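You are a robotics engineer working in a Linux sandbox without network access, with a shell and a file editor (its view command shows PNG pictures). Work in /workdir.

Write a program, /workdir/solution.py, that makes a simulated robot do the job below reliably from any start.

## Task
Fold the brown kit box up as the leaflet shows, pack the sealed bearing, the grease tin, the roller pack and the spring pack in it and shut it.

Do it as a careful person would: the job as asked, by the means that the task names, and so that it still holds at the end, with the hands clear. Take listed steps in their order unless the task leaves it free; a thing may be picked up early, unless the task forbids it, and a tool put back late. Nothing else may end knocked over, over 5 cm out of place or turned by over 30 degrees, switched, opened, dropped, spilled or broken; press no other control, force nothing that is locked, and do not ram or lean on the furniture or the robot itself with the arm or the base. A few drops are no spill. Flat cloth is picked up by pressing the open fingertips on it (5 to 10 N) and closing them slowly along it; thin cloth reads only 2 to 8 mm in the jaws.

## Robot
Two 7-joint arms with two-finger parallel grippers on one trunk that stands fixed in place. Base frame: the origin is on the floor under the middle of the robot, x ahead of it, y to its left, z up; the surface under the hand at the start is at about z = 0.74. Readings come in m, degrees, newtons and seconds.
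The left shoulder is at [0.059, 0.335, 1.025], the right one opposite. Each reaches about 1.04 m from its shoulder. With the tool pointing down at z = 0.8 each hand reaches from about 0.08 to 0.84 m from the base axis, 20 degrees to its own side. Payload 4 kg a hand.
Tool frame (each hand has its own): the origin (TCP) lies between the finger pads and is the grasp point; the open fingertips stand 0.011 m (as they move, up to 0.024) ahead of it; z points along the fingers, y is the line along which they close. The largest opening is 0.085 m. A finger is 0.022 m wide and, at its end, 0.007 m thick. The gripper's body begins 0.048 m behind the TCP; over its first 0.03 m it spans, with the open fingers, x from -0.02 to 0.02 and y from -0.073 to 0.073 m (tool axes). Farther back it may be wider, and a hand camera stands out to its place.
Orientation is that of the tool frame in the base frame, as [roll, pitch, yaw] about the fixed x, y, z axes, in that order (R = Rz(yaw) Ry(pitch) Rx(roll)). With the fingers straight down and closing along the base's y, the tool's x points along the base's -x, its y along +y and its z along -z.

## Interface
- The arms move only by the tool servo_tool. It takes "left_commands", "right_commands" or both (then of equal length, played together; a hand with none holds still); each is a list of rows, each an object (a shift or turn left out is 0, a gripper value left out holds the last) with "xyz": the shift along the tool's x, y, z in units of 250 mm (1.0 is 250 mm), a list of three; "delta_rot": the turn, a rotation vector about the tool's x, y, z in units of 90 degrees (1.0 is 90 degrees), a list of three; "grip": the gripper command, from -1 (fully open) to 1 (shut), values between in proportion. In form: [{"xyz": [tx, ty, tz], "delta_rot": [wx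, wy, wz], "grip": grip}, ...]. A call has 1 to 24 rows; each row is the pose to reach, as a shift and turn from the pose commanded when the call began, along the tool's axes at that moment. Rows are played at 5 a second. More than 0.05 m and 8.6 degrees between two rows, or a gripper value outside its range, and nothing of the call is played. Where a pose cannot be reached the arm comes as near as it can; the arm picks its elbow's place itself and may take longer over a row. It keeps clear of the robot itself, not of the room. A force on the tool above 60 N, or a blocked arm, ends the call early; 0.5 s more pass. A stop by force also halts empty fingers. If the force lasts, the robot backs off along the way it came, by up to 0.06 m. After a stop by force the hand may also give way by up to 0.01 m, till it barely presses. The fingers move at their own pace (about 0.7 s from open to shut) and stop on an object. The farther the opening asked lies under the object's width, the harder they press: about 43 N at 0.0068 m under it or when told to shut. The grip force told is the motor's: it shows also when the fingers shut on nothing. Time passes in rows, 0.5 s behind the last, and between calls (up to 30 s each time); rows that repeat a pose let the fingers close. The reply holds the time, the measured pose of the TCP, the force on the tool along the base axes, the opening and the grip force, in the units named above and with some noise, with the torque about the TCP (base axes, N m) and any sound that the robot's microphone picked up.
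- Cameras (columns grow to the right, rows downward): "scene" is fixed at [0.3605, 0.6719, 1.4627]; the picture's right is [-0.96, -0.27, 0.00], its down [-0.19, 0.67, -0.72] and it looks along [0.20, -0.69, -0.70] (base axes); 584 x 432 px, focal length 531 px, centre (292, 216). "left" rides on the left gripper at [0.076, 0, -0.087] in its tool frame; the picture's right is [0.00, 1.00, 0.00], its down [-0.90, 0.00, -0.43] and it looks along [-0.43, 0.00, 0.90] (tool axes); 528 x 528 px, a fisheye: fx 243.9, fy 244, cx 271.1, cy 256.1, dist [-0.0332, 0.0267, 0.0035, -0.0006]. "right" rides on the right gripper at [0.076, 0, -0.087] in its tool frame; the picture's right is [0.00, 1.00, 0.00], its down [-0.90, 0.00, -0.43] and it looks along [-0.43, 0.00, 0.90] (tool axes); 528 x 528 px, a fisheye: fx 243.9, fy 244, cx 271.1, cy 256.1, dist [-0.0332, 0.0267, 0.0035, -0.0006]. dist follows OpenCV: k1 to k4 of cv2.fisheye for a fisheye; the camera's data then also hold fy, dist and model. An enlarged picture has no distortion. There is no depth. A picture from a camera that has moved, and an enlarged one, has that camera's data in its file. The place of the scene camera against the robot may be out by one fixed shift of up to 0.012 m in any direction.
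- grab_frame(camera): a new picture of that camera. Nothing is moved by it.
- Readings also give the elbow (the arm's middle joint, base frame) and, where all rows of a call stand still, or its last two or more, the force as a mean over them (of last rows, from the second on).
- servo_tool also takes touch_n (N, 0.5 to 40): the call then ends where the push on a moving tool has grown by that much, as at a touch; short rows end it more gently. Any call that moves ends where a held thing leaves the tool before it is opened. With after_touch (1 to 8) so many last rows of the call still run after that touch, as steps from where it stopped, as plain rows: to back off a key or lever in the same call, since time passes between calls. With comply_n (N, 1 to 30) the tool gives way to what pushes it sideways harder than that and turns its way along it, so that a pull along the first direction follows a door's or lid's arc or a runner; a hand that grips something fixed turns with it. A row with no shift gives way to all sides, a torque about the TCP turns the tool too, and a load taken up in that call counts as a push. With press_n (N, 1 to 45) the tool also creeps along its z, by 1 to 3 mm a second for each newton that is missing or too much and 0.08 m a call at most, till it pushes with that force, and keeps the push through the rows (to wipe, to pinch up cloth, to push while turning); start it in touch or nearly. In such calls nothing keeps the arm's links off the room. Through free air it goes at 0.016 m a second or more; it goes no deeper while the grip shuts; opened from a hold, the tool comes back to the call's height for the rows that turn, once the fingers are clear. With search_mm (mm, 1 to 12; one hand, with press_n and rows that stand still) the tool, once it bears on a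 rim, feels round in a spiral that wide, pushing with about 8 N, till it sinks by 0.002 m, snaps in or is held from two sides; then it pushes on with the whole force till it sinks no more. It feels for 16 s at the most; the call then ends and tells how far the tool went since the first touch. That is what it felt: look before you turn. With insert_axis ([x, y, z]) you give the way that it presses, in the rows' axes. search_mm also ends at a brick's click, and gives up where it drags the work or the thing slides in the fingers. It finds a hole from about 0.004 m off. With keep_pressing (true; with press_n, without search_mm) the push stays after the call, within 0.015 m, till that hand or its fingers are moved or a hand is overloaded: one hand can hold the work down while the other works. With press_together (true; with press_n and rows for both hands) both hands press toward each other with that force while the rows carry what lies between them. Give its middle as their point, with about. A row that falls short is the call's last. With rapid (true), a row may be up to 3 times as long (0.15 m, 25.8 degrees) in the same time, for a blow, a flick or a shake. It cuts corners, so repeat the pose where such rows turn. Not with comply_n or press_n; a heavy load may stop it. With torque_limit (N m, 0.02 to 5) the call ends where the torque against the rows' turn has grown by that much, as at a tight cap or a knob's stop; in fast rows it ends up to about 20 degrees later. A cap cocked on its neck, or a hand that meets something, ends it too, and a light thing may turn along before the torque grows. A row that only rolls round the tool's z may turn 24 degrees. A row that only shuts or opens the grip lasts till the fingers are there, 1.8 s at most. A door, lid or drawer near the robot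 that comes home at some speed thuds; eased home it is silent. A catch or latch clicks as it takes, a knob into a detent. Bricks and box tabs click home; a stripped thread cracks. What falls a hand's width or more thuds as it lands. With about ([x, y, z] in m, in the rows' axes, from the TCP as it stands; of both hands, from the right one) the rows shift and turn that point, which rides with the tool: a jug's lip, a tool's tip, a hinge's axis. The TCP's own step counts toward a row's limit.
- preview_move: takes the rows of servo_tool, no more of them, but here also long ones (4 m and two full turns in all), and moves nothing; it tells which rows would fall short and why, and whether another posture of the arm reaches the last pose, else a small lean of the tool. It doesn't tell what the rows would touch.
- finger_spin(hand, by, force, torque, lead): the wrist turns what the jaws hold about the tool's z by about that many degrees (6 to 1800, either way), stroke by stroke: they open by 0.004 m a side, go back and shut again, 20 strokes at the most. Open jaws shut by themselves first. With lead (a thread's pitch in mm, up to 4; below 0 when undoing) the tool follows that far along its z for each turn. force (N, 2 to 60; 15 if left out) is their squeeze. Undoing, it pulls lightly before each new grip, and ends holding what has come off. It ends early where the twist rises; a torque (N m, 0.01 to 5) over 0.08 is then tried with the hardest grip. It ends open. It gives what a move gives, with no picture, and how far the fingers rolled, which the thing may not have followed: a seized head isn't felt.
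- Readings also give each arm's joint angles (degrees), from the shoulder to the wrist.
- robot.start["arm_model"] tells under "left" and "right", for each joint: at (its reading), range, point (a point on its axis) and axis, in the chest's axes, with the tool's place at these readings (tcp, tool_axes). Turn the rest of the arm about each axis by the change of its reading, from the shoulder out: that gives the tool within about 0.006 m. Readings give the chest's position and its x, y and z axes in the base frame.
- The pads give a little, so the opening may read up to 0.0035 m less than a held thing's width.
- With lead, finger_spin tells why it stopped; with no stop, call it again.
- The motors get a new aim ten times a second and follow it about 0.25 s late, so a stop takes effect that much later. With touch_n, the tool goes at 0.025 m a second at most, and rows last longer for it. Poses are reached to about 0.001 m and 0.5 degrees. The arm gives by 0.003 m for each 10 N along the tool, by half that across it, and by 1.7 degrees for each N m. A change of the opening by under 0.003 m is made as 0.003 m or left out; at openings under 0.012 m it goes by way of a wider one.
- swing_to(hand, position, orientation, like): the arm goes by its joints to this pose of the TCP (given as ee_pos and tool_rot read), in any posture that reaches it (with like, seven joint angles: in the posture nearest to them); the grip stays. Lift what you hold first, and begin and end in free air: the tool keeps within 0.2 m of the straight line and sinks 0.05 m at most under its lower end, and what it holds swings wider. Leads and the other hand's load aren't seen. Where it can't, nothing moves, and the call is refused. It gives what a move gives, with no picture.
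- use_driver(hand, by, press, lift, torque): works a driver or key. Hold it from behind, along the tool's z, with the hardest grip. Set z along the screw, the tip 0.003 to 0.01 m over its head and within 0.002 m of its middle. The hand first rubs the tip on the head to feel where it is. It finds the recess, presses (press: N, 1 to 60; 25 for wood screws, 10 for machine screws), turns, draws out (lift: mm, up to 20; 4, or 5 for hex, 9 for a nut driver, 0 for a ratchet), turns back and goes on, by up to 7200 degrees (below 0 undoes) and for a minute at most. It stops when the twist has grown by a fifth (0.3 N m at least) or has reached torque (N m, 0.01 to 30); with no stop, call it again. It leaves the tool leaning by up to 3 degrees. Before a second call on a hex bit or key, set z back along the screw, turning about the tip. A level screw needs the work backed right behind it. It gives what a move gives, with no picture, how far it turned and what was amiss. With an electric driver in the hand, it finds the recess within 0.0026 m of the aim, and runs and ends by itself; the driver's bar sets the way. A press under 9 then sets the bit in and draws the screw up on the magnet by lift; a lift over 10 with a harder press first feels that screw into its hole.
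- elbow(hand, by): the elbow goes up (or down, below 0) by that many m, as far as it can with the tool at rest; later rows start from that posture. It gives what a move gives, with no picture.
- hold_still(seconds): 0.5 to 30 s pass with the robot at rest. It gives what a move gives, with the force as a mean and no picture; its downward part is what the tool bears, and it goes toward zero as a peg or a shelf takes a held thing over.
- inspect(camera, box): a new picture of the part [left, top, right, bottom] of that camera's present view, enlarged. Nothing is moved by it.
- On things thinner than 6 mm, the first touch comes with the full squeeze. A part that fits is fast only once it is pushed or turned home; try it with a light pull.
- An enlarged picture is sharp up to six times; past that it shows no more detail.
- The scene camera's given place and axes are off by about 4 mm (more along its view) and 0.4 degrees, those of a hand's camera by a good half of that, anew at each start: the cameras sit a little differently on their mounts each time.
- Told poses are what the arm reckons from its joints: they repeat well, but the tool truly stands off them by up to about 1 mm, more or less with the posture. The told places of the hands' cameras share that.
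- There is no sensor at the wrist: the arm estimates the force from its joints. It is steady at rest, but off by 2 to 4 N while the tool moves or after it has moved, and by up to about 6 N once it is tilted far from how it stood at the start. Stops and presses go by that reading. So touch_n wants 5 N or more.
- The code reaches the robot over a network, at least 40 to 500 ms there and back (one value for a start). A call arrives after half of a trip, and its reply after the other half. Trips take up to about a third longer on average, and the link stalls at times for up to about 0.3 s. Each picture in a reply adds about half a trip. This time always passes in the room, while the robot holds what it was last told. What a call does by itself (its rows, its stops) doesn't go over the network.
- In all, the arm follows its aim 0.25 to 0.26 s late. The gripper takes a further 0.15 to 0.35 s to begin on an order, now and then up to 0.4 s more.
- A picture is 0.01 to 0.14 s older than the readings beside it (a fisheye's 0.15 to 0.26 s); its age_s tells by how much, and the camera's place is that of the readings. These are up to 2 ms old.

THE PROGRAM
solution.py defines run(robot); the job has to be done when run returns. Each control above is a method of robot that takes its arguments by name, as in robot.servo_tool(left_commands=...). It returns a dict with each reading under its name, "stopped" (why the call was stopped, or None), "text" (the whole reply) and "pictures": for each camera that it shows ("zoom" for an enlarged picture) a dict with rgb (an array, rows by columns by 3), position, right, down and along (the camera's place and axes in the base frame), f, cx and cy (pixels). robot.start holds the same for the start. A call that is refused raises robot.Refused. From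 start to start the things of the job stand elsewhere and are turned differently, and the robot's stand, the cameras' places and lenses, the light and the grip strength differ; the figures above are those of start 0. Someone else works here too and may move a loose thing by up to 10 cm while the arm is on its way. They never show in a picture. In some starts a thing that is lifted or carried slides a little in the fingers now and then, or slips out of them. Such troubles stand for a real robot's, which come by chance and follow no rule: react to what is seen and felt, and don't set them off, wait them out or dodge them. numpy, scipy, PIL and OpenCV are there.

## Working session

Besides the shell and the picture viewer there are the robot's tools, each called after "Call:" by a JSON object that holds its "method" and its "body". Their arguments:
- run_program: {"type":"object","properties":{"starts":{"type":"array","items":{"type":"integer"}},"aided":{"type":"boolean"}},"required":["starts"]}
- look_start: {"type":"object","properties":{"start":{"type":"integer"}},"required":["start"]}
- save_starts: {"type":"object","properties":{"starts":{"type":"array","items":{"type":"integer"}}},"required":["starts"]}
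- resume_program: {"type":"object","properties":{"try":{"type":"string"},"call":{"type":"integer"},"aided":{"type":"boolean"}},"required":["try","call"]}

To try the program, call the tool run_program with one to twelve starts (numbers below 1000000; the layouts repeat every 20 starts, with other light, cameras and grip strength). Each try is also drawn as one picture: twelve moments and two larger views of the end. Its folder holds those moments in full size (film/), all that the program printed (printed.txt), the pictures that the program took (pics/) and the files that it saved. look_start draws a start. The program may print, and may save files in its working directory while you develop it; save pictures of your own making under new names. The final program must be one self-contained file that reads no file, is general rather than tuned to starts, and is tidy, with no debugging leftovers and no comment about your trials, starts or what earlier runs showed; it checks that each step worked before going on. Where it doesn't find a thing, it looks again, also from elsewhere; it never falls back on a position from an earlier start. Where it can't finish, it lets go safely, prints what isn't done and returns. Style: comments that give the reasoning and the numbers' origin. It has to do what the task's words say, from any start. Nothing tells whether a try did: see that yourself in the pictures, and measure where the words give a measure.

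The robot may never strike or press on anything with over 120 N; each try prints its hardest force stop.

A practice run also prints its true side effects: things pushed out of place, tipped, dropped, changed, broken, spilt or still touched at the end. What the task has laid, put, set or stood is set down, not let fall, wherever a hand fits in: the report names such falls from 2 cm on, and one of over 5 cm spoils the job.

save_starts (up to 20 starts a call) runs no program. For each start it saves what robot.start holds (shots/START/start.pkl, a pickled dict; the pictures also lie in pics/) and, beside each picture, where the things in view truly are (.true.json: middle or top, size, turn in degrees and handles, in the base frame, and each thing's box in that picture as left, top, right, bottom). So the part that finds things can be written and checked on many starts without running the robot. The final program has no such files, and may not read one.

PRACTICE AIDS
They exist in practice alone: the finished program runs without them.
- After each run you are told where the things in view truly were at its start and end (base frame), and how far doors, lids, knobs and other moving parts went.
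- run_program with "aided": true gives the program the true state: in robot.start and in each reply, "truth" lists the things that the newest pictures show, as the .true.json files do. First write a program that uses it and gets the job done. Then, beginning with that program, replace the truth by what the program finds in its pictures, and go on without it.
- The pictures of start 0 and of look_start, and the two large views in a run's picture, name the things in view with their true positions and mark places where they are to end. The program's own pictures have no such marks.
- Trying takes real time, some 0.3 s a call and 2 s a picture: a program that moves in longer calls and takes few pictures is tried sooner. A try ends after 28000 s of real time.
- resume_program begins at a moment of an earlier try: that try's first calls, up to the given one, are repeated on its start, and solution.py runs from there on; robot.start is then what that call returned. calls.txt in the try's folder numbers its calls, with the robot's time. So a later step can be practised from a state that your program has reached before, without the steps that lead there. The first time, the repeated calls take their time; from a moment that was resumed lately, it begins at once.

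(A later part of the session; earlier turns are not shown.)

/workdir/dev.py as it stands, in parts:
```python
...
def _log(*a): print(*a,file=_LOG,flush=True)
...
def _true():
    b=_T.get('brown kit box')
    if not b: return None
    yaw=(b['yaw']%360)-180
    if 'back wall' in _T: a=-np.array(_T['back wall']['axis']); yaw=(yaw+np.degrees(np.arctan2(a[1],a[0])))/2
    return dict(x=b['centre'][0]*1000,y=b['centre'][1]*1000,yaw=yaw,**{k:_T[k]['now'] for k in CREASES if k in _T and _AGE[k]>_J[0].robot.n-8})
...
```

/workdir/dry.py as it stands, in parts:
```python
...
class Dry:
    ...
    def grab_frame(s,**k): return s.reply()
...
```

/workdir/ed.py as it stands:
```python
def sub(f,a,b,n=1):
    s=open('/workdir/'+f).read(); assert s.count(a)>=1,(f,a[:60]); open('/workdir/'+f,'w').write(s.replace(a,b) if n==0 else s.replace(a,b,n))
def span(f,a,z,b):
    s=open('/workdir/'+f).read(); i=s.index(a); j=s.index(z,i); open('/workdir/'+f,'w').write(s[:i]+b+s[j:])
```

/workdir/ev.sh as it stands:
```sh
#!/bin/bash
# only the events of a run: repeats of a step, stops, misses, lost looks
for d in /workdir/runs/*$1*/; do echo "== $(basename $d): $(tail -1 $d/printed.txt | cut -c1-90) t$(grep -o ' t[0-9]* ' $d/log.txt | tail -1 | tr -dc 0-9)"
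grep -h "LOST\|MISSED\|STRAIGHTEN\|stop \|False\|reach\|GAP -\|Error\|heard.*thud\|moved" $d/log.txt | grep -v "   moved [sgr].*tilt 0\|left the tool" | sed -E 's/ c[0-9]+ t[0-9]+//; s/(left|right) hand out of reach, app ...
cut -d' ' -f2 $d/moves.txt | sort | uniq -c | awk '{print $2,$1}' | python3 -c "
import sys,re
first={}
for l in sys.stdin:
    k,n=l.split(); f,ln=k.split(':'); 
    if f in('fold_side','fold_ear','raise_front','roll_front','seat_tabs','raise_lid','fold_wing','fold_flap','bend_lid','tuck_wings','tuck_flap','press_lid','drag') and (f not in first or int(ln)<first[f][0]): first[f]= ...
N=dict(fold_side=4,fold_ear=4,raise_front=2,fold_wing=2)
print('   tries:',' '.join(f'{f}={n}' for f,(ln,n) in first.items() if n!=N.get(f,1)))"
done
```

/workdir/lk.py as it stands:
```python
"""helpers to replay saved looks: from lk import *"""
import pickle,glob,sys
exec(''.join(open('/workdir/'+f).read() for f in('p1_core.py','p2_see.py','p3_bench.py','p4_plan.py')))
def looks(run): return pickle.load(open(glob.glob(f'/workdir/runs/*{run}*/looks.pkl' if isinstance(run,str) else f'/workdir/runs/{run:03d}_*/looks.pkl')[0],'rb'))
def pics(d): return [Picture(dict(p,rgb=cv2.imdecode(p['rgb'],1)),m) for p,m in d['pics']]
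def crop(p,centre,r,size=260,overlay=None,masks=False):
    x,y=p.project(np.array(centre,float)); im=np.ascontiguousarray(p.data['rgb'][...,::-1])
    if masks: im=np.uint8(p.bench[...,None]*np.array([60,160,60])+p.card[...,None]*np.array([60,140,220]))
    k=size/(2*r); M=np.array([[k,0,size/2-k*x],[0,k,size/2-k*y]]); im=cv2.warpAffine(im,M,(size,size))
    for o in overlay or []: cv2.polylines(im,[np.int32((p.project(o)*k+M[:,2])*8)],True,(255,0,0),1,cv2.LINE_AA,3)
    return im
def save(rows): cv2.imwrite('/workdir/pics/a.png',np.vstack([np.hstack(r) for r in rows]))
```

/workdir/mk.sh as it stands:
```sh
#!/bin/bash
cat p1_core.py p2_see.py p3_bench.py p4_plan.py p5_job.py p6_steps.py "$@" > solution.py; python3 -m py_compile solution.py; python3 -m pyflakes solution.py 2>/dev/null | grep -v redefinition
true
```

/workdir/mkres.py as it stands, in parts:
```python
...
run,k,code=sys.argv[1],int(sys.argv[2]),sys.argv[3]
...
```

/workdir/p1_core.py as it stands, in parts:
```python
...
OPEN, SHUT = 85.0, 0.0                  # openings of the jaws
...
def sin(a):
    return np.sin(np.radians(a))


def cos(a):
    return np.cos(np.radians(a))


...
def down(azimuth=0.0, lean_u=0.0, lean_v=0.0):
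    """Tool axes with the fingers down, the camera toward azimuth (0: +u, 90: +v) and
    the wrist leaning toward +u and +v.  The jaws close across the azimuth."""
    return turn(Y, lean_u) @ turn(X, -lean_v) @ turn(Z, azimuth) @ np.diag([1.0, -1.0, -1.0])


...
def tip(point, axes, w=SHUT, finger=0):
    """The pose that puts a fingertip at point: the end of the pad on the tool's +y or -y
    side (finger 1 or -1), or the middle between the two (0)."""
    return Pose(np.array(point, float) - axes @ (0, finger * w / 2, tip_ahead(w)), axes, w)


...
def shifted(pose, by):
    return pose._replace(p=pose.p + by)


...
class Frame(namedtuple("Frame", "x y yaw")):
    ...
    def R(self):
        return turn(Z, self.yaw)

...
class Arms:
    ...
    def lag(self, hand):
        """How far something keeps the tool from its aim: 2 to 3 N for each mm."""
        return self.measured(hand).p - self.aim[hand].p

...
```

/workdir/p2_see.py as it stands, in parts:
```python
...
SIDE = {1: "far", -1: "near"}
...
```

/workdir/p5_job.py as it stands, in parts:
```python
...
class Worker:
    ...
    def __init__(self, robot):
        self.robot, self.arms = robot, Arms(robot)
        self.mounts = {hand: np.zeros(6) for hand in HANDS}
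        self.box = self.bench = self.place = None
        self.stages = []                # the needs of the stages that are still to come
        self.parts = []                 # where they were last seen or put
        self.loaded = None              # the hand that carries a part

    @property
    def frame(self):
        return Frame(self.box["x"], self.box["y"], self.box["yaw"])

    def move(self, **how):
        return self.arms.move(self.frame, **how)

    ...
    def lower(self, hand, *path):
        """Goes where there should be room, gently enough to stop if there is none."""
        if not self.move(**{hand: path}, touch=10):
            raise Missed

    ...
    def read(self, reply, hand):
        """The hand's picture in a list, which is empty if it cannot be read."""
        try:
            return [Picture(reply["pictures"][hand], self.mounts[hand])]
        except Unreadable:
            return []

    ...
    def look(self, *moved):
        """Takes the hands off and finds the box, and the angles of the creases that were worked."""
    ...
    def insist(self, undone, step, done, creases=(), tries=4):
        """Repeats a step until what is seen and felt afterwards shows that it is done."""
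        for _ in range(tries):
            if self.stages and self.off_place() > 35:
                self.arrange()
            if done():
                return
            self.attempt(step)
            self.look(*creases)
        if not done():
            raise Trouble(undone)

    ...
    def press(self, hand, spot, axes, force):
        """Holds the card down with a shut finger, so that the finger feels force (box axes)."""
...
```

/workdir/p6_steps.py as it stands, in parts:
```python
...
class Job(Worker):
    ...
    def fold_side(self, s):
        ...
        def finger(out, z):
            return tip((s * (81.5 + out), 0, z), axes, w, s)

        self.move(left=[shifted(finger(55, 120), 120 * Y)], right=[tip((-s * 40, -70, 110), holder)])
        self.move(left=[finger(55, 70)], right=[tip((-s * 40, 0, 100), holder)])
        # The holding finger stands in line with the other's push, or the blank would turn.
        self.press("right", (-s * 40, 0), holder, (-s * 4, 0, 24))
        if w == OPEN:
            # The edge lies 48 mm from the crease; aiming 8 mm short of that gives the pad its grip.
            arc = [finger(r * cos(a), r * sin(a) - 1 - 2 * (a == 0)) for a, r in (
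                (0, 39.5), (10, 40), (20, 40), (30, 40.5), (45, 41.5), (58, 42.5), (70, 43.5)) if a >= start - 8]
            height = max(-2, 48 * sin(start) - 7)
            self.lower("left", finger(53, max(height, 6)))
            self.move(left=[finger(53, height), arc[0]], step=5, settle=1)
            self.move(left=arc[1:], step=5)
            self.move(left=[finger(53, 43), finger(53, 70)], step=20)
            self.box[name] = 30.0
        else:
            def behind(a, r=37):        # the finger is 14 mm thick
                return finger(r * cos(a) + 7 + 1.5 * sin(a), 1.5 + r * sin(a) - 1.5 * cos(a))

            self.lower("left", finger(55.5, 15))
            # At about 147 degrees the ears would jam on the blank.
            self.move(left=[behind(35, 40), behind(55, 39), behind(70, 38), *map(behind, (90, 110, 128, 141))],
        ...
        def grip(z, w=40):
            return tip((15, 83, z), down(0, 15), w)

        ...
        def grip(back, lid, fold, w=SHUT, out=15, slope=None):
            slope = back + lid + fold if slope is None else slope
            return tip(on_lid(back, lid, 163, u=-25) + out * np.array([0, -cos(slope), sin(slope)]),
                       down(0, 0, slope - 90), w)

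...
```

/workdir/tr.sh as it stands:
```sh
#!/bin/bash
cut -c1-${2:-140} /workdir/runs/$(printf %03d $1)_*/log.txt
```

```bash
cd /workdir; mkdir -p old/v073; cp p?_*.py old/v073/; ./ev.sh 073_ 110 4; cut -c1-150 runs/073_start24/log.txt | head -20; grep -n "fold_side\|press" runs/073_start24/moves.txt | head -14 | sed -E 's/q\[[^]]*\]//g' | cut -c1-130
```

```text
== 073_start21: The box is folded, packed and shut. t1140
   carry r [491. 237.   0.] -> [464. 264.   0.] False
   moved brown kit box [0.585, -0.048, 0.741] -> [0.509, -0.035, 0.741] tilt 0
   carry r [490. 250.   0.] -> [477. -14.  -1.] False
   tries: seat_tabs=2
== 073_start24: Not done: the near side is not up t302
   carry p [ 554. -239.   21.] -> [ 692. -288.   21.] False
   tries: fold_side=6
== 073_start26: The box is folded, packed and shut. t1141
   moved brown kit box [0.527, 0.156, 0.741] -> [0.505, 0.141, 0.742] tilt 0
   tries: fold_side=5 seat_tabs=2
== 073_start30: The box is folded, packed and shut. t1087
   tries: seat_tabs=2
== 073_start32: The box is folded, packed and shut. t1035
   moved brown kit box [0.56, 0.026, 0.742] -> [0.529, 0.013, 0.742] tilt 0
   moved brown kit box [0.53, 0.011, 0.742] -> [0.521, 0.064, 0.741] tilt 0
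   tries: drag=3 fold_side=5 seat_tabs=2
== 073_start36: The box is folded, packed and shut. t981
   moved brown kit box [0.545, -0.032, 0.741] -> [0.543, 0.056, 0.742] tilt 0
   tries: seat_tabs=2
== 073_start40: The box is folded, packed and shut. t1072
   carry r [548. 298.   0.] -> [604. 312.   0.] False
   moved brown kit box [0.552, 0.05, 0.741] -> [0.529, 0.066, 0.742] tilt 0
   tries: roll_front=2 seat_tabs=2
== 073_start43: The box is folded, packed and shut. t1016
   moved brown kit box [0.568, 0.016, 0.741] -> [0.545, 0.026, 0.741] tilt 0
   tries: fold_side=5 seat_tabs=2
== 073_start65: The box is folded, packed and shut. t1276
   moved brown kit box [0.583, 0.026, 0.741] -> [0.551, 0.048, 0.742] tilt 0
   carry p [ 440. -624.   22.] -> [588.  13.   2.] False
   tries: drag=2 seat_tabs=2
== 073_start68: The box is folded, packed and shut. t1034
   carry p [ 446. -202.   74.] -> [ 432. -312.   74.] False
   moved brown kit box [0.586, 0.17, 0.741] -> [0.547, 0.102, 0.742] tilt 0
   tries: fold_side=5 seat_tabs=2
== 073_start71: The box is folded, packed and shut. t1240
   moved brown kit box [0.484, -0.01, 0.741] -> [0.469, 0.007, 0.741] tilt 0
   stop carry:1147 stopped in row 2 (right hand): the force on the tool changed by as muc
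   carry p [ 388. -641.  -58.] -> [442. -33.  10.] False
   tries: seat_tabs=2
== 073_start75: The box is folded, packed and shut. t963
   moved brown kit box [0.56, 0.0, 0.741] -> [0.49, -0.003, 0.741] tilt 0
   carry r [513. 283.   0.] -> [524.  13.  -0.] False
   tries: seat_tabs=2
#0 c20 t35 arrange/survey (534,189,-0) err(0.0,0.5,-0.3) 
   place [512. 128.   0.] cost 247 [('p', 319, -148), ('p', 554, -239), ('r', 489, 471), ('r', 308, 394)]
   carry p [ 554. -239.   21.] -> [ 692. -288.   21.] False
   moved spring pack [0.554, -0.24, 0.751] -> [0.463, -0.248, 0.751] tilt 0
#1 c34 t63 arrange/survey (534,189,-0) err(-0.0,0.3,-0.3) 
   place [512. 128.   0.] cost 247 [('p', 320, -148), ('p', 462, -248), ('r', 489, 472), ('r', 308, 394)]
   carry p [ 462. -248.   18.] -> [ 676. -296.   18.] True
   moved spring pack [0.463, -0.248, 0.751] -> [0.676, -0.297, 0.751] tilt 0
#2 c50 t96 arrange/survey (534,190,-0) err(-0.0,0.6,-0.3) 
   place [512. 128.   0.] cost 127 [('p', 320, -148), ('p', 674, -297), ('r', 490, 471), ('r', 308, 394)]
#3 c53 t104 arrange/look (533,189,-0) err(-0.5,-0.2,-0.4) 
#4 c71 t137 look (533,189,-0) err(-0.9,-0.2,-0.3) Ns=-2/0 
#5 c89 t169 look (533,189,-0) err(-1.3,0.1,-0.3) Ns=-2/0 
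#6 c107 t202 look (533,189,-0) err(-0.6,0.1,-0.4) Ns=-1/0 
#7 c126 t237 look (533,189,-0) err(-0.9,-0.1,-0.3) Ns=-2/0 
#8 c144 t270 look (533,189,-0) err(-1.1,-0.1,-0.3) Ns=-1/0 
#9 c162 t302 look (533,189,-0) err(-1.0,-0.9,-0.4) Ns=-1/0 
28:c54 fold_side:1288 l p[-95 120 123] lag[-0.4  0.3  0.4] F[0 0 1] w85.0  r p[ 39 -70 110] lag[-0.8  0.5  0.4] F[ 1  1 -1] w0.0  
29:c55 fold_side:1289 l p[-94   0  73] lag[-0.1 -0.   0.4] F[0 3 0] w85.0  r p[40  0 99] lag[ 0.3 -0.3 -0.5] F[ 0  0 -1] w0.0  
30:c56 press:1083 r p[40  0 65] lag[ 0.3 -0.  -0. ] F[ 0 -1 -2] w0.0  
31:c57 press:1084 r p[40  0 15] lag[-0.5  0.1  0.1] F[ 2  1 -1] w0.0  
32:c58 press:1085 r p[40  0 15] lag[-0.4  0.1  0.4] F[2 1 0] w0.0  
33:c59 press:1087 r p[40  0  6] lag[0.1 0.5 3. ] F[ 0 -1  5] w0.0  
34:c60 press:1093 r p[40  0  5] lag[3.2 0.7 8.5] F[2 0 9] w0.0  
35:c61 press:1093 r p[40  0  5] lag[ 5.   0.9 14. ] F[ 1 -2 16] w0.0  
36:c62 press:1093 r p[40  0  5] lag[ 7.6  2.5 17.9] F[ 3 -1 20] w0.0  
37:c63 press:1093 r p[40  0  5] lag[ 9.   3.1 20. ] F[ 5  2 21] w0.0  
38:c64 fold_side:1297 l p[-93   0   9] lag[-0.5  0.3  0.3] F[0 0 3] w85.0  
39:c65 fold_side:1298 l p[-86   0   1] lag[-7.3 -0.3  1.8] F[-11   0   8] w85.0  
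40:c66 fold_side:1299 l p[-54   0  42] lag[ 0.   0.  -0.1] F[-2  0  1] w85.0  
41:c67 fold_side:1300 l p[-93   1  73] lag[-0.4  0.6  0.5] F[-2  0 -2] w85.0  
```

```bash
cd /workdir; for s in 65 71; do grep -h "carry\|moved [sgr]" runs/073_start$s/log.txt | cut -c1-100; echo; done; grep -h "fold_side:129[89]" runs/073_start24/moves.txt | sed -E 's/q\[[^]]*\]//g' | cut -c1-100; for s in 40 21 43 65 26 68 30 71 32 75 36; do echo -n "$s: "; grep -h "fold_side:1298" runs/073_start$s/moves.txt | sed -E 's/.* p\[([^]]*)\] lag\[([^]]*)\] F\[([^]]*)\].*/\1 \2 \3/' | awk '{printf "z%s lag(%s,%s) F(%s,%s) | ",$3,$4,$6,$7,$9}'; grep -hE " (Ns|Fs)=" runs/073_start$s/log.txt | head -5| grep -oE "(Ns|Fs)=[-0-9/]*" | tr '\n' ' '; echo; done
```

```text
   carry p [ 469. -178.   18.] -> [ 436. -536.   18.] True
   moved roller pack [0.469, -0.178, 0.751] -> [0.435, -0.536, 0.751] tilt 0
   carry p [ 465. -280.   27.] -> [ 436. -624.   27.] True
   moved spring pack [0.465, -0.28, 0.751] -> [0.434, -0.625, 0.751] tilt 0
   carry p [ 437. -537.   18.] -> [520.  11.   2.] True
   moved roller pack [0.435, -0.536, 0.751] -> [0.52, 0.01, 0.754] tilt 0
   carry p [ 440. -624.   22.] -> [588.  13.   2.] False
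   moved spring pack [0.434, -0.625, 0.751] -> [0.442, -0.555, 0.751] tilt 0
   carry p [ 444. -554.   18.] -> [589.  13.   2.] True
   moved spring pack [0.442, -0.555, 0.751] -> [0.588, 0.012, 0.754] tilt 0
   carry r [600. 380.   0.] -> [585.  73.   2.] True
   moved grease tin [0.6, 0.381, 0.75] -> [0.586, 0.073, 0.753] tilt 0
   carry r [504. 390.   0.] -> [520.  71.   2.] True
   moved sealed bearing [0.504, 0.393, 0.749] -> [0.519, 0.071, 0.752] tilt 0

   carry p [ 448. -366.  -48.] -> [ 384. -648.  -48.] True
   moved spring pack [0.449, -0.369, 0.751] -> [0.384, -0.648, 0.751] tilt 0
   carry p [ 652. -382.  -24.] -> [509. -22.  10.] True
   moved roller pack [0.653, -0.383, 0.751] -> [0.509, -0.022, 0.754] tilt 0
   stop carry:1147 stopped in row 2 (right hand): the force on the tool changed by as muc
   carry p [ 388. -641.  -58.] -> [442. -33.  10.] False
   carry r [499. 286.   0.] -> [497.  38.  10.] True
   moved sealed bearing [0.497, 0.286, 0.749] -> [0.496, 0.039, 0.752] tilt 0
   carry p [ 387. -643.  120.] -> [442. -33.  10.] True
   moved spring pack [0.384, -0.649, 0.751] -> [0.446, -0.033, 0.754] tilt 0
   carry r [738. 176.   0.] -> [433.  26.  10.] True
   moved grease tin [0.735, 0.178, 0.75] -> [0.432, 0.028, 0.753] tilt 0

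c65 fold_side:1298 l p[-86   0   1] lag[-7.3 -0.3  1.8] F[-11   0   8] w85.0  
c66 fold_side:1299 l p[-54   0  42] lag[ 0.   0.  -0.1] F[-2  0  1] w85.0  
c83 fold_side:1298 l p[-86   0   1] lag[-7.  -0.5  1.8] F[-13  -1  11] w85.0  
c84 fold_side:1299 l p[-54   0  42] lag[-0.5 -0.1  0.1] F[-2  1  1] w85.0  
c101 fold_side:1298 l p[-85   0   1] lag[-6.7 -0.2  1.8] F[-11   2   8] w85.0  
c102 fold_side:1299 l p[-55   0  43] lag[-0.6  0.2  0.5] F[-1  0  0] w85.0  
c120 fold_side:1298 l p[-86   0   1] lag[-7.4 -0.1  1.9] F[-12   0   8] w85.0  
c121 fold_side:1299 l p[-54   0  42] lag[-0.5 -0.   0.3] F[-2  0  0] w85.0  
c138 fold_side:1298 l p[-86   0   1] lag[-7.  -0.2  1.7] F[-12   1  10] w85.0  
c139 fold_side:1299 l p[-54   0  42] lag[-0.2  0.3  0.3] F[-2 -1  0] w85.0  
c156 fold_side:1298 l p[-86   0   1] lag[-7.  -0.2  2. ] F[-10   0   8] w85.0  
c157 fold_side:1299 l p[-55   0  43] lag[-0.9 -0.2  0.7] F[-2 -1  0] w85.0  
40: z2 lag(-8.6,2.3) F(-13,7) | z2 lag(8.4,3.2) F(12,-1) | Ns=28/29 Ns=69/68 Fs=28 Fs=68/68 Fs=90/88 Ns=90/88 
21: z1 lag(-7.8,1.8) F(-14,5) | z3 lag(9.1,3.5) F(14,-3) | Ns=31/30 Ns=70/69 Fs=26 Fs=69/69 Fs=90/88 Ns=90/88 
43: z1 lag(-8.1,1.6) F(-13,9) | z3 lag(8.5,4.1) F(14,0) | z12 lag(5.4,4.2) F(9,0) | Ns=25/29 Ns=68/68 Fs=12 Fs=30 Fs=67/67 
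65: z2 lag(-8.1,2.7) F(-9,7) | z3 lag(8.9,4.1) F(15,-1) | Ns=28/28 Ns=70/69 Fs=25 Fs=70/69 Fs=90/89 Ns=90/89 
26: z2 lag(-7.9,2.3) F(-11,10) | z2 lag(9.,3.1) F(12,0) | z19 lag(5.9,4.) F(7,2) | Ns=26/28 Ns=69/69 Fs=19 Fs=33 Fs=69/69 
68: z1 lag(-7.6,2.1) F(-8,7) | z3 lag(7.4,4.) F(16,-2) | z18 lag(2.4,2.7) F(6,0) | Ns=25/28 Ns=68/68 Fs=24 Fs=28 Fs=66/68 
30: z1 lag(-7.7,1.8) F(-9,6) | z2 lag(9.3,2.8) F(15,0) | Ns=28/28 Ns=70/68 Fs=27 Fs=68/68 Fs=90/88 Ns=90/88 
71: z1 lag(-8.7,2.2) F(-14,7) | z2 lag(8.1,2.6) F(10,2) | Ns=27/28 Ns=70/69 Fs=26 Fs=69/68 Fs=90/88 Ns=90/88 
32: z1 lag(-8.1,1.9) F(-14,6) | z3 lag(8.9,4.1) F(14,-2) | z19 lag(4.4,3.9) F(8,1) | Ns=27/28 Ns=67/67 Fs=24 Fs=32 Fs=67/68 
75: z1 lag(-8.1,1.9) F(-13,11) | z3 lag(8.5,3.7) F(12,1) | Ns=29/29 Ns=69/68 Fs=25/25 Fs=67/67 Fs=90/89 Ns=90/89 
36: z1 lag(-8.6,2.2) F(-9,5) | z3 lag(8.6,3.7) F(14,1) | Ns=29/28 Ns=69/68 Fs=27 Fs=68/68 Fs=90/88 Ns=90/89 
```

```bash
cd /workdir; cat > /tmp/code.txt <<'E'
def lift(s,pre,lean,dz=0):
    name, holder, axes = SIDE[s] + " side", down(0, -s * 10, -35), down(90, s * lean)
    def finger(out, z): return tip((s * (81.5 + out), 0, z), axes, OPEN, s)
    self.move(left=[shifted(finger(55, 120), 120 * Y)], right=[tip((-s * 40, -70, 110), holder)])
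    self.move(left=[finger(55, 70)], right=[tip((-s * 40, 0, 100), holder)])
    self.press("right", (-s * 40, 0), holder, (-s * 4, 0, 24))
    arc = [finger((r-pre) * cos(a), r * sin(a) - 1 - 2 * (a == 0)+dz) for a, r in ((0, 39.5), (2,39.5),(4,39.7),(7,40),(10, 40))]
    self.lower("left", finger(53, 6))
    self.move(left=[finger(53, -2), arc[0]], step=5, settle=1)
    o=f'pre{pre} lean{lean}: '
    for p in arc:
        self.move(left=[p], step=5,settle=1); self.robot.grab_frame(camera='scene'); l=self.frame.R.T@self.arms.lag('left')
        o+=f"({l[0]:.1f},{l[2]:.1f}){_T[name]['now']:.0f} "
    _log(o,f"box {_true()['x']-self.frame.x:.1f}")
    self.move(left=arc[-2:1:-1]+[arc[0],finger(53, -2),finger(53, 70)], step=5)
    self.move(left=[shifted(finger(24, 120), 120 * Y)], right=[tip((-s * 40, -70, 110), holder)])
    self.look(name)
for pre,lean in ((0,3),(0,-2),(0,8),(1.5,3),(3,3)): lift(-1,pre,lean)
E
python3 mkres.py 073_start24 3 "$(cat /tmp/code.txt)"
```

```text
resume at call 53
```

Call:
{"method": "resume_program", "body": {"try": "073_start24", "call": 53, "aided": true}}

```text
start 24: the program ran to its end; ended at 302 s after 141 calls; force stops 0; side effects: none; picture: runs/074_start24/film.png
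truly, at the start (base frame, m): brown kit box middle [0.534, 0.189, 0.741], turned 180.0 degrees; sealed bearing middle [0.307, 0.395, 0.749], turned 117.0 degrees; brown kit box inside top [0.534, 0.188, 0.743], turned 180.0 degrees; grease tin middle [0.489, 0.473, 0.75], turned 3.0 degrees; roller pack middle [0.32, -0.149, 0.751], turned -150.0 degrees; spring pack middle [0.554, -0.24, 0.751], turned -163.0 degrees; brown kit box right lid wing middle [0.437, -0.031, 0.741], turned to 0.0 degrees (shut 90.0, open 0.0); brown kit box right back ear middle [0.428, 0.079, 0.741], turned to 0.0 degrees (shut 90.0, open 0.0); brown kit box inner wall middle [0.535, 0.356, 0.741], turned to 0.0 degrees (shut 90.0, open 0.0); brown kit box wall top middle [0.535, 0.329, 0.741], turned to -0.0 degrees (shut 90.0, open 0.0); brown kit box lid middle [0.533, -0.028, 0.741], turned to 0.0 degrees (shut 90.0, open 0.0); brown kit box front wall middle [0.535, 0.301, 0.741], turned to -0.0 degrees (shut 90.0, open 0.0); brown kit box right front ear middle [0.429, 0.302, 0.741], turned to -0.0 degrees (shut 90.0, open 0.0); brown kit box lid flap middle [0.533, -0.129, 0.741], turned to 0.0 degrees (shut 90.0, open 0.0); brown kit box back wall middle [0.534, 0.078, 0.741], turned to -0.0 degrees (shut 90.0, open 0.0); brown kit box left front ear middle [0.641, 0.301, 0.741], turned to -0.0 degrees (shut 90.0, open 0.0)
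truly, at the end (base frame, m): brown kit box middle [0.535, 0.19, 0.741], turned 180.0 degrees; sealed bearing middle [0.307, 0.395, 0.749], turned 117.0 degrees; brown kit box inside top [0.535, 0.188, 0.743], turned 180.0 degrees; grease tin middle [0.489, 0.473, 0.75], turned 3.0 degrees; roller pack middle [0.32, -0.149, 0.751], turned -150.0 degrees; spring pack middle [0.676, -0.297, 0.751], turned -162.0 degrees; brown kit box front wall middle [0.536, 0.301, 0.742], turned to 0.0 degrees (shut 90.0, open 0.0); brown kit box wall top middle [0.536, 0.329, 0.742], turned to -0.0 degrees (shut 90.0, open 0.0); brown kit box right back ear middle [0.428, 0.08, 0.742], turned to 0.1 degrees (shut 90.0, open 0.0); brown kit box inner wall middle [0.536, 0.356, 0.742], turned to -0.0 degrees (shut 90.0, open 0.0); brown kit box right front ear middle [0.43, 0.303, 0.742], turned to 0.0 degrees (shut 90.0, open 0.0); brown kit box right lid wing middle [0.437, -0.03, 0.742], turned to -0.0 degrees (shut 90.0, open 0.0); brown kit box left front ear middle [0.642, 0.301, 0.742], turned to 0.0 degrees (shut 90.0, open 0.0); brown kit box right side middle [0.429, 0.191, 0.742], turned to 0.1 degrees (shut 90.0, open 0.0); brown kit box back wall middle [0.534, 0.078, 0.742], turned to 0.0 degrees (shut 90.0, open 0.0); brown kit box lid middle [0.533, -0.028, 0.742], turned to -0.0 degrees (shut 90.0, open 0.0)
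truly, parts that move: brown kit box right lid wing turns from 90 (shut) to 0 (open) degrees: 0 at the start, 0 to 0 on the way, -0 at the end; brown kit box right back ear turns from 90 (shut) to 0 (open) degrees: 0 at the start, 0 to 0.1 on the way, 0.1 at the end; brown kit box inner wall turns from 90 (shut) to 0 (open) degrees: 0 at the start, 0 to 0 on the way, -0 at the end; brown kit box wall top turns from 90 (shut) to 0 (open) degrees: -0 at the start, -0 to -0 on the way, -0 at the end; brown kit box lid turns from 90 (shut) to 0 (open) degrees: 0 at the start, -0.1 to 0 on the way, -0 at the end; brown kit box front wall turns from 90 (shut) to 0 (open) degrees: -0 at the start, -0 to -0 on the way, 0 at the end; brown kit box right front ear turns from 90 (shut) to 0 (open) degrees: -0 at the start, -0 to -0 on the way, 0 at the end; brown kit box lid flap turns from 90 (shut) to 0 (open) degrees: 0 at the start, 0 to 0 on the way, 0 at the end
The box is folded, packed and shut.
```

```bash
cd /workdir; ./tr.sh 74
```

```text
  T start (0.5,0.2,0.4)  l[-2 -1  3] r[ 0  0 -1]
pre0 lean3: (-7.3,1.8)-0 (-7.4,-1.3)0 (-7.2,-1.9)1 (-6.8,-2.1)3 (-6.8,-2.3)5  box 0.5
#0 c31 t144 _resumed/lift/look (533,189,-0) err(-0.6,0.1,-0.4) Ns=-2/0 
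pre0 lean-2: (-3.6,5.2)-0 (-2.0,2.2)-0 (-1.4,0.9)0 (-0.4,0.6)0 (-0.2,0.3)0  box 0.6
#1 c59 t184 _resumed/lift/look (533,189,-0) err(-0.6,-0.8,-0.4) Ns=-1/0 
pre0 lean8: (-6.7,2.1)-0 (-6.8,-1.1)0 (-6.7,-2.3)0 (-6.7,-2.1)2 (-6.7,-2.5)5  box 0.6
#2 c86 t223 _resumed/lift/look (533,189,-0) err(-0.8,-0.8,-0.1) Ns=-1/0 
pre1.5 lean3: (-8.4,1.8)0 (-8.4,-1.4)0 (-8.3,-2.0)1 (-8.1,-1.9)3 (-8.2,-2.8)5  box 0.8
#3 c114 t263 _resumed/lift/look (533,189,-0) err(-0.7,-0.8,-0.1) Ns=-2/0 
pre3 lean3: (-9.8,1.8)-0 (-9.8,-1.4)0 (-9.7,-2.5)0 (-9.4,-2.5)3 (-9.2,-2.5)6  box 1.7
#4 c141 t302 _resumed/lift/look (534,190,-0) err(-1.4,-0.5,-0.2) Ns=-1/0 
```

```bash
cd /workdir; sed -i 's/((0, 39.5), (2,39.5),(4,39.7),(7,40),(10, 40))/((0, 39.5), (5,39.7),(10, 40),(12,40),(14,40),(16,40))/; s/((0,3),(0,-2),(0,8),(1.5,3),(3,3))/((0,3),(0,8),(0,14),(1.5,3),(3,3),(3,8))/' /tmp/code.txt; python3 mkres.py 073_start24 3 "$(cat /tmp/code.txt)"
```

```text
resume at call 53
```

Call:
{"method": "resume_program", "body": {"try": "073_start24", "call": 53, "aided": true}}

```text
start 24: the program ran to its end; ended at 354 s after 185 calls; force stops 0; side effects: none; picture: runs/075_start24/film.png
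truly, at the start (base frame, m): brown kit box middle [0.534, 0.189, 0.741], turned 180.0 degrees; sealed bearing middle [0.307, 0.395, 0.749], turned 117.0 degrees; brown kit box inside top [0.534, 0.188, 0.743], turned 180.0 degrees; grease tin middle [0.489, 0.473, 0.75], turned 3.0 degrees; roller pack middle [0.32, -0.149, 0.751], turned -150.0 degrees; spring pack middle [0.554, -0.24, 0.751], turned -163.0 degrees; brown kit box right lid wing middle [0.437, -0.031, 0.741], turned to 0.0 degrees (shut 90.0, open 0.0); brown kit box right back ear middle [0.428, 0.079, 0.741], turned to 0.0 degrees (shut 90.0, open 0.0); brown kit box inner wall middle [0.535, 0.356, 0.741], turned to 0.0 degrees (shut 90.0, open 0.0); brown kit box wall top middle [0.535, 0.329, 0.741], turned to -0.0 degrees (shut 90.0, open 0.0); brown kit box lid middle [0.533, -0.028, 0.741], turned to 0.0 degrees (shut 90.0, open 0.0); brown kit box front wall middle [0.535, 0.301, 0.741], turned to -0.0 degrees (shut 90.0, open 0.0); brown kit box right front ear middle [0.429, 0.302, 0.741], turned to -0.0 degrees (shut 90.0, open 0.0); brown kit box lid flap middle [0.533, -0.129, 0.741], turned to 0.0 degrees (shut 90.0, open 0.0); brown kit box back wall middle [0.534, 0.078, 0.741], turned to -0.0 degrees (shut 90.0, open 0.0); brown kit box left front ear middle [0.641, 0.301, 0.741], turned to -0.0 degrees (shut 90.0, open 0.0)
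truly, at the end (base frame, m): brown kit box middle [0.536, 0.191, 0.741], turned 179.0 degrees; sealed bearing middle [0.307, 0.395, 0.749], turned 117.0 degrees; brown kit box inside top [0.536, 0.189, 0.743], turned 179.0 degrees; grease tin middle [0.489, 0.473, 0.75], turned 3.0 degrees; roller pack middle [0.32, -0.149, 0.751], turned -150.0 degrees; spring pack middle [0.676, -0.297, 0.751], turned -162.0 degrees; brown kit box front wall middle [0.537, 0.302, 0.742], turned to 0.0 degrees (shut 90.0, open 0.0); brown kit box wall top middle [0.537, 0.33, 0.742], turned to -0.0 degrees (shut 90.0, open 0.0); brown kit box right back ear middle [0.428, 0.081, 0.742], turned to 0.1 degrees (shut 90.0, open 0.0); brown kit box inner wall middle [0.538, 0.357, 0.742], turned to -0.0 degrees (shut 90.0, open 0.0); brown kit box right front ear middle [0.431, 0.304, 0.742], turned to 0.0 degrees (shut 90.0, open 0.0); brown kit box right lid wing middle [0.437, -0.029, 0.742], turned to -0.0 degrees (shut 90.0, open 0.0); brown kit box left front ear middle [0.643, 0.302, 0.742], turned to 0.0 degrees (shut 90.0, open 0.0); brown kit box back wall middle [0.534, 0.079, 0.742], turned to 0.0 degrees (shut 90.0, open 0.0); brown kit box right side middle [0.429, 0.192, 0.742], turned to 0.2 degrees (shut 90.0, open 0.0); brown kit box lid middle [0.533, -0.027, 0.742], turned to -0.1 degrees (shut 90.0, open 0.0)
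truly, parts that move: brown kit box right lid wing turns from 90 (shut) to 0 (open) degrees: 0 at the start, 0 to 0 on the way, -0 at the end; brown kit box right back ear turns from 90 (shut) to 0 (open) degrees: 0 at the start, 0 to 0.1 on the way, 0.1 at the end; brown kit box inner wall turns from 90 (shut) to 0 (open) degrees: 0 at the start, 0 to 0 on the way, -0 at the end; brown kit box wall top turns from 90 (shut) to 0 (open) degrees: -0 at the start, -0 to -0 on the way, -0 at the end; brown kit box lid turns from 90 (shut) to 0 (open) degrees: 0 at the start, -0.1 to 0 on the way, -0.1 at the end; brown kit box front wall turns from 90 (shut) to 0 (open) degrees: -0 at the start, -0 to -0 on the way, 0 at the end; brown kit box right front ear turns from 90 (shut) to 0 (open) degrees: -0 at the start, -0 to -0 on the way, 0 at the end; brown kit box lid flap turns from 90 (shut) to 0 (open) degrees: 0 at the start, 0 to 0 on the way, 0 at the end
The box is folded, packed and shut.
```

```bash
cd /workdir; ./tr.sh 75 | grep -v "^#"
```

```text
  T start (0.5,0.2,0.4)  l[-2 -1  3] r[ 0  0 -1]
pre0 lean3: (-7.2,1.8)-0 (-7.4,-2.6)1 (-6.9,-2.1)5 (-7.1,-2.7)6 (-7.3,-2.9)8 (-7.4,-2.5)10  box 0.5
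pre0 lean8: (-6.6,2.2)-0 (-6.7,-2.0)1 (-6.5,-2.2)5 (-6.7,-2.7)6 (-6.6,-2.1)8 (-6.9,-2.8)9  box 1.7
pre0 lean14: (-5.9,2.7)0 (-6.0,-1.2)1 (-5.8,-1.6)5 (-5.9,-2.1)6 (-6.1,-2.6)7 (-6.2,-2.2)9  box 1.9
pre1.5 lean3: (-8.5,1.7)0 (-8.0,-1.9)2 (-7.8,-2.5)5 (-7.9,-2.5)7 (-8.1,-2.5)9 (-8.2,-2.5)10  box 1.6
pre3 lean3: (-10.1,1.7)0 (-10.0,-2.6)2 (-9.6,-2.7)5 (-9.5,-2.4)7 (-9.8,-2.7)9 (-9.7,-2.7)10  box 1.1
pre3 lean8: (-9.5,1.9)-0 (-9.6,-2.0)1 (-9.5,-2.7)4 (-9.6,-2.8)6 (-9.6,-2.8)8 (-9.9,-3.0)9  box 1.7
```

```bash
cd /workdir; python3 - <<'E'
s=open('/tmp/code.txt').read()
s=s.replace("((0, 39.5), (5,39.7),(10, 40),(12,40),(14,40),(16,40))","((0, 39.5),(10, 40),(15,40),(17.5,40),(20,40),(22.5,40),(25,40),(30,40.5),(45,41.5))")
s=s.replace("    self.move(left=arc[-2:1:-1]+[arc[0],finger(53, -2),finger(53, 70)], step=5)","    self.move(left=[finger(53, 43),finger(53, 70)], step=20)")
s=s.replace("for pre,lean in ((0,3),(0,8),(0,14),(1.5,3),(3,3),(3,8)): lift(-1,pre,lean)","for pre,lean in ((0,3),(0,8),(1.5,3),(3,3),(3,8)):\n    lift(-1,pre,lean)\n    if self.box['near side']>8: break")
open('/tmp/code.txt','w').write(s)
E
python3 mkres.py 073_start24 3 "$(cat /tmp/code.txt)"
```

```text
resume at call 53
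```

Call:
{"method": "resume_program", "body": {"try": "073_start24", "call": 53, "aided": true}}

```text
start 24: the program ran to its end; ended at 230 s after 111 calls; force stops 0; side effects: none; picture: runs/076_start24/film.png
truly, at the start (base frame, m): brown kit box middle [0.534, 0.189, 0.741], turned 180.0 degrees; sealed bearing middle [0.307, 0.395, 0.749], turned 117.0 degrees; brown kit box inside top [0.534, 0.188, 0.743], turned 180.0 degrees; grease tin middle [0.489, 0.473, 0.75], turned 3.0 degrees; roller pack middle [0.32, -0.149, 0.751], turned -150.0 degrees; spring pack middle [0.554, -0.24, 0.751], turned -163.0 degrees; brown kit box right lid wing middle [0.437, -0.031, 0.741], turned to 0.0 degrees (shut 90.0, open 0.0); brown kit box right back ear middle [0.428, 0.079, 0.741], turned to 0.0 degrees (shut 90.0, open 0.0); brown kit box inner wall middle [0.535, 0.356, 0.741], turned to 0.0 degrees (shut 90.0, open 0.0); brown kit box wall top middle [0.535, 0.329, 0.741], turned to -0.0 degrees (shut 90.0, open 0.0); brown kit box lid middle [0.533, -0.028, 0.741], turned to 0.0 degrees (shut 90.0, open 0.0); brown kit box front wall middle [0.535, 0.301, 0.741], turned to -0.0 degrees (shut 90.0, open 0.0); brown kit box right front ear middle [0.429, 0.302, 0.741], turned to -0.0 degrees (shut 90.0, open 0.0); brown kit box lid flap middle [0.533, -0.129, 0.741], turned to 0.0 degrees (shut 90.0, open 0.0); brown kit box back wall middle [0.534, 0.078, 0.741], turned to -0.0 degrees (shut 90.0, open 0.0); brown kit box left front ear middle [0.641, 0.301, 0.741], turned to -0.0 degrees (shut 90.0, open 0.0)
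truly, at the end (base frame, m): brown kit box middle [0.535, 0.19, 0.741], turned 179.0 degrees; sealed bearing middle [0.307, 0.395, 0.749], turned 117.0 degrees; brown kit box inside top [0.535, 0.188, 0.743], turned 179.0 degrees; grease tin middle [0.489, 0.473, 0.75], turned 3.0 degrees; roller pack middle [0.32, -0.149, 0.751], turned -150.0 degrees; spring pack middle [0.676, -0.297, 0.751], turned -162.0 degrees; brown kit box right back ear middle [0.428, 0.08, 0.747], turned to 0.1 degrees (shut 90.0, open 0.0); brown kit box front wall middle [0.536, 0.301, 0.742], turned to 0.0 degrees (shut 90.0, open 0.0); brown kit box wall top middle [0.536, 0.329, 0.742], turned to -0.0 degrees (shut 90.0, open 0.0); brown kit box inner wall middle [0.536, 0.357, 0.742], turned to -0.0 degrees (shut 90.0, open 0.0); brown kit box right front ear middle [0.43, 0.303, 0.747], turned to 0.0 degrees (shut 90.0, open 0.0); brown kit box right lid wing middle [0.437, -0.03, 0.742], turned to -0.0 degrees (shut 90.0, open 0.0); brown kit box right side middle [0.429, 0.191, 0.747], turned to 12.5 degrees (shut 90.0, open 0.0); brown kit box left front ear middle [0.642, 0.302, 0.742], turned to 0.0 degrees (shut 90.0, open 0.0); brown kit box back wall middle [0.534, 0.079, 0.742], turned to 0.0 degrees (shut 90.0, open 0.0); brown kit box lid middle [0.533, -0.027, 0.742], turned to -0.1 degrees (shut 90.0, open 0.0)
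truly, parts that move: brown kit box right lid wing turns from 90 (shut) to 0 (open) degrees: 0 at the start, 0 to 0 on the way, -0 at the end; brown kit box right back ear turns from 90 (shut) to 0 (open) degrees: 0 at the start, 0 to 0.1 on the way, 0.1 at the end; brown kit box inner wall turns from 90 (shut) to 0 (open) degrees: 0 at the start, 0 to 0 on the way, -0 at the end; brown kit box wall top turns from 90 (shut) to 0 (open) degrees: -0 at the start, -0 to -0 on the way, -0 at the end; brown kit box lid turns from 90 (shut) to 0 (open) degrees: 0 at the start, -0.1 to 0 on the way, -0.1 at the end; brown kit box front wall turns from 90 (shut) to 0 (open) degrees: -0 at the start, -0 to -0 on the way, 0 at the end; brown kit box right front ear turns from 90 (shut) to 0 (open) degrees: -0 at the start, -0 to -0 on the way, 0 at the end; brown kit box lid flap turns from 90 (shut) to 0 (open) degrees: 0 at the start, 0 to 0 on the way, 0 at the end
The box is folded, packed and shut.
```

```bash
cd /workdir; ./tr.sh 76 170
```

```text
  T start (0.5,0.2,0.4)  l[-2 -1  3] r[ 0  0 -1]
pre0 lean3: (-7.4,1.9)-0 (-7.2,-2.4)5 (-7.5,-2.7)9 (-7.5,-2.5)11 (-8.0,-3.2)12 (-8.2,-3.3)14 (-0.9,0.3)0 (0.2,0.3)0 (-0.1,0.5)0  box 0.5
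#0 c38 t145 _resumed/lift/look (534,189,-0) err(-0.5,-0.9,-0.1) Ns=-2/0 
pre0 lean8: (-6.8,1.8)-0 (-6.9,-2.5)5 (-7.1,-2.0)9 (-7.2,-2.5)11 (-7.4,-2.8)12 (-7.7,-3.6)13 (-7.9,-3.2)15 (-0.3,-0.1)0 (-0.0,0.1)0  box 1.5
#1 c75 t188 _resumed/lift/look (533,189,-0) err(-1.7,-0.6,-0.2) Ns=-2/0 
pre1.5 lean3: (-8.5,1.7)0 (-8.1,-2.1)6 (-8.3,-3.1)9 (-8.6,-2.9)11 (-8.7,-2.9)13 (-8.8,-3.4)15 (-9.1,-3.0)17 (-9.1,-3.4)21 (-8.3,-1.2)36  box 1.7
#2 c111 t230 _resumed/lift/look (533,190,-1) err(-1.5,-0.2,0.2) Ns=11/12 
```

```bash
cd /workdir; python3 - <<'E'
from ed import *
f='p6_steps.py'
sub(f,'''            # The edge lies 48 mm from the crease; aiming 8 mm short of that gives the pad its grip.
''','''            # The edge lies 48 mm from the crease; aiming short of that gives the pad its grip.
''')
sub(f,'''            self.move(left=arc[1:], step=5)
''','''            # The fresh crease takes 6 N to break, which the pad holds with 9.5 mm (15 N); more after a slip.
            more = np.clip(9.5 + 0.6 * self.retries - s * (self.frame.R.T @ self.arms.lag("left"))[0], 0, 5)
            self.move(left=[shifted(pose, -s * more * X) for pose in arc], step=5)
''')
f='p5_job.py'
sub(f,'''        for _ in range(tries):
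''','''        for self.retries in range(tries):
''')
sub(f,'''        self.loaded = None              # the hand that carries a part
''','''        self.loaded = None              # the hand that carries a part
        self.retries = 0                # of the step in hand
''')
E
sed -n '/^def parking_spot/,$p' p4_plan.py; sed -n '/^def best_grip/,/^def /p' p4_plan.py; grep -c . runs/073_start71/log.txt; grep -n -B2 -A3 "stop carry" runs/073_start71/log.txt | cut -c1-100
```

```text
def parking_spot(bench, part, hand, ground):
    """The nearest spot for a part that is off the given ground and leaves room for the jaws."""
    taken = np.zeros(GRID.shape[:2], bool)
    cells = np.rint((ground[:, :2] - CORNER) / CELL).astype(int)
    taken[cells[:, 0].clip(0, taken.shape[0] - 1), cells[:, 1].clip(0, taken.shape[1] - 1)] = True
    others = covered([part_points(other, 0) for other in bench.parts if other is not part])
    room = np.min([distance_from(taken) - part.kind.radius - 16, distance_from(others) - 60, bench.inside - 36,
                   bench.clear - 48, bench.clear_of_tall - 70, -overreach(hand, GRID + 520 * Z)], 0)
    cost = np.linalg.norm(GRID[..., :2] - part[1:3], axis=2) - 40 * room
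    return GRID[np.unravel_index(np.argmin(cost), cost.shape)]


def solid_points(box, parts):
    """Points on the card and on the parts, for a hand to keep clear of."""
    points = [part_points(part, part.kind.height) for part in parts]
    for name, (R, t) in placements(box).items():
        corners = PANELS[name].outline
        points.append((patch(*zip(corners.min(0), corners.max(0))) + CARD / 2 * Z) @ R.T + t)
    points = np.vstack(points)
    return points[points[:, 2] > 8]


def clearance(centres, radii, points):
    return (np.linalg.norm(centres[:, None] - points, axis=2) - radii[:, None]).min(initial=100.0)


GRIP_HEIGHT = 5.0                       # of the fingertips above a part's underside


def best_grip(bench, box, part):
    """The hand, the frame at the part and the tool's axes in it that give the jaws most room."""
    points = solid_points(box, [other for other in bench.parts if apart(other, part) > 25])
    azimuths = range(-180, 180, 15) if part.kind is ROUND else wrap(part.yaw + np.array([0, 180]))
    grips = []
    for hand in HANDS:
        outward = np.degrees(np.arctan2(*(np.array(part[1:3]) - SHOULDER[hand][:2])[::-1]))
        for frame in (Frame(part.x, part.y, float(a)) for a in azimuths):
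            pose = within_reach(hand, frame.world(tip((0, 0, GRIP_HEIGHT), down(), part.kind.width + 16)))
            centres, radii = hand_balls(pose)
            # The wrist's roll ends about where the camera faces the arm's own shoulder.
            flaws = (overreach(hand, centres[-1]) + intrusion(bench, centres, radii)
                     + max(0, abs(frame.yaw - outward) - 135) + max(0, 8 - clearance(centres, radii, points)))
            # A lean that sets one finger lower than the other is worse than one across that.
            lean = abs(pose.R[2, :2]) @ (400, 1600)
            cost = 40 * flaws + lean + 0.2 * abs(frame.yaw) + abs(part.y - SHOULDER[hand][1])
            grips.append((cost, hand, frame, frame.local(pose).R))
    return min(grips, key=lambda grip: grip[0])[1:]


def carrying_height(box, part, axes, start, end):
    """The lowest height of the fingertips at which hand and part pass over the box."""
    points = solid_points(box, [])
    for height in range(40, 250, 15):
        centres, radii = hand_balls(tip((0, 0, height), axes, part.kind.width))
        centres = np.vstack([centres, with_z(rim(part.kind.outline, 12.0)[0], height - GRIP_HEIGHT)])
        radii = np.pad(radii, (0, len(centres) - len(radii)))
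        # The points lie 16 mm apart, so the card between them may be 4 mm nearer.
        if all(clearance(start.toward(end, share).world(centres), radii, points) > 16
               for share in np.linspace(0, 1, 40)):
            break
    return height
def best_grip(bench, box, part):
    """The hand, the frame at the part and the tool's axes in it that give the jaws most room."""
    points = solid_points(box, [other for other in bench.parts if apart(other, part) > 25])
    azimuths = range(-180, 180, 15) if part.kind is ROUND else wrap(part.yaw + np.array([0, 180]))
    grips = []
    for hand in HANDS:
        outward = np.degrees(np.arctan2(*(np.array(part[1:3]) - SHOULDER[hand][:2])[::-1]))
        for frame in (Frame(part.x, part.y, float(a)) for a in azimuths):
            pose = within_reach(hand, frame.world(tip((0, 0, GRIP_HEIGHT), down(), part.kind.width + 16)))
            centres, radii = hand_balls(pose)
            # The wrist's roll ends about where the camera faces the arm's own shoulder.
            flaws = (overreach(hand, centres[-1]) + intrusion(bench, centres, radii)
                     + max(0, abs(frame.yaw - outward) - 135) + max(0, 8 - clearance(centres, radii, points)))
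            # A lean that sets one finger lower than the other is worse than one across that.
            lean = abs(pose.R[2, :2]) @ (400, 1600)
            cost = 40 * flaws + lean + 0.2 * abs(frame.yaw) + abs(part.y - SHOULDER[hand][1])
            grips.append((cost, hand, frame, frame.local(pose).R))
    return min(grips, key=lambda grip: grip[0])[1:]


def carrying_height(box, part, axes, start, end):
70
47-#36 c431 t942 pack/survey (469,10,10) err(1.8,0.7,-0.3) 
48-#37 c434 t952 pack/survey (469,10,10) err(1.8,0.8,-0.3) 
49:   stop carry:1147 stopped in row 2 (right hand): the force on the tool changed by as muc
50-   carry p [ 388. -641.  -58.] -> [442. -33.  10.] False
51-#38 c447 t978 pack/survey (469,10,10) err(1.8,0.9,-0.4) 
52-#39 c450 t984 pack/survey (469,10,10) err(1.8,0.8,-0.3) 
```

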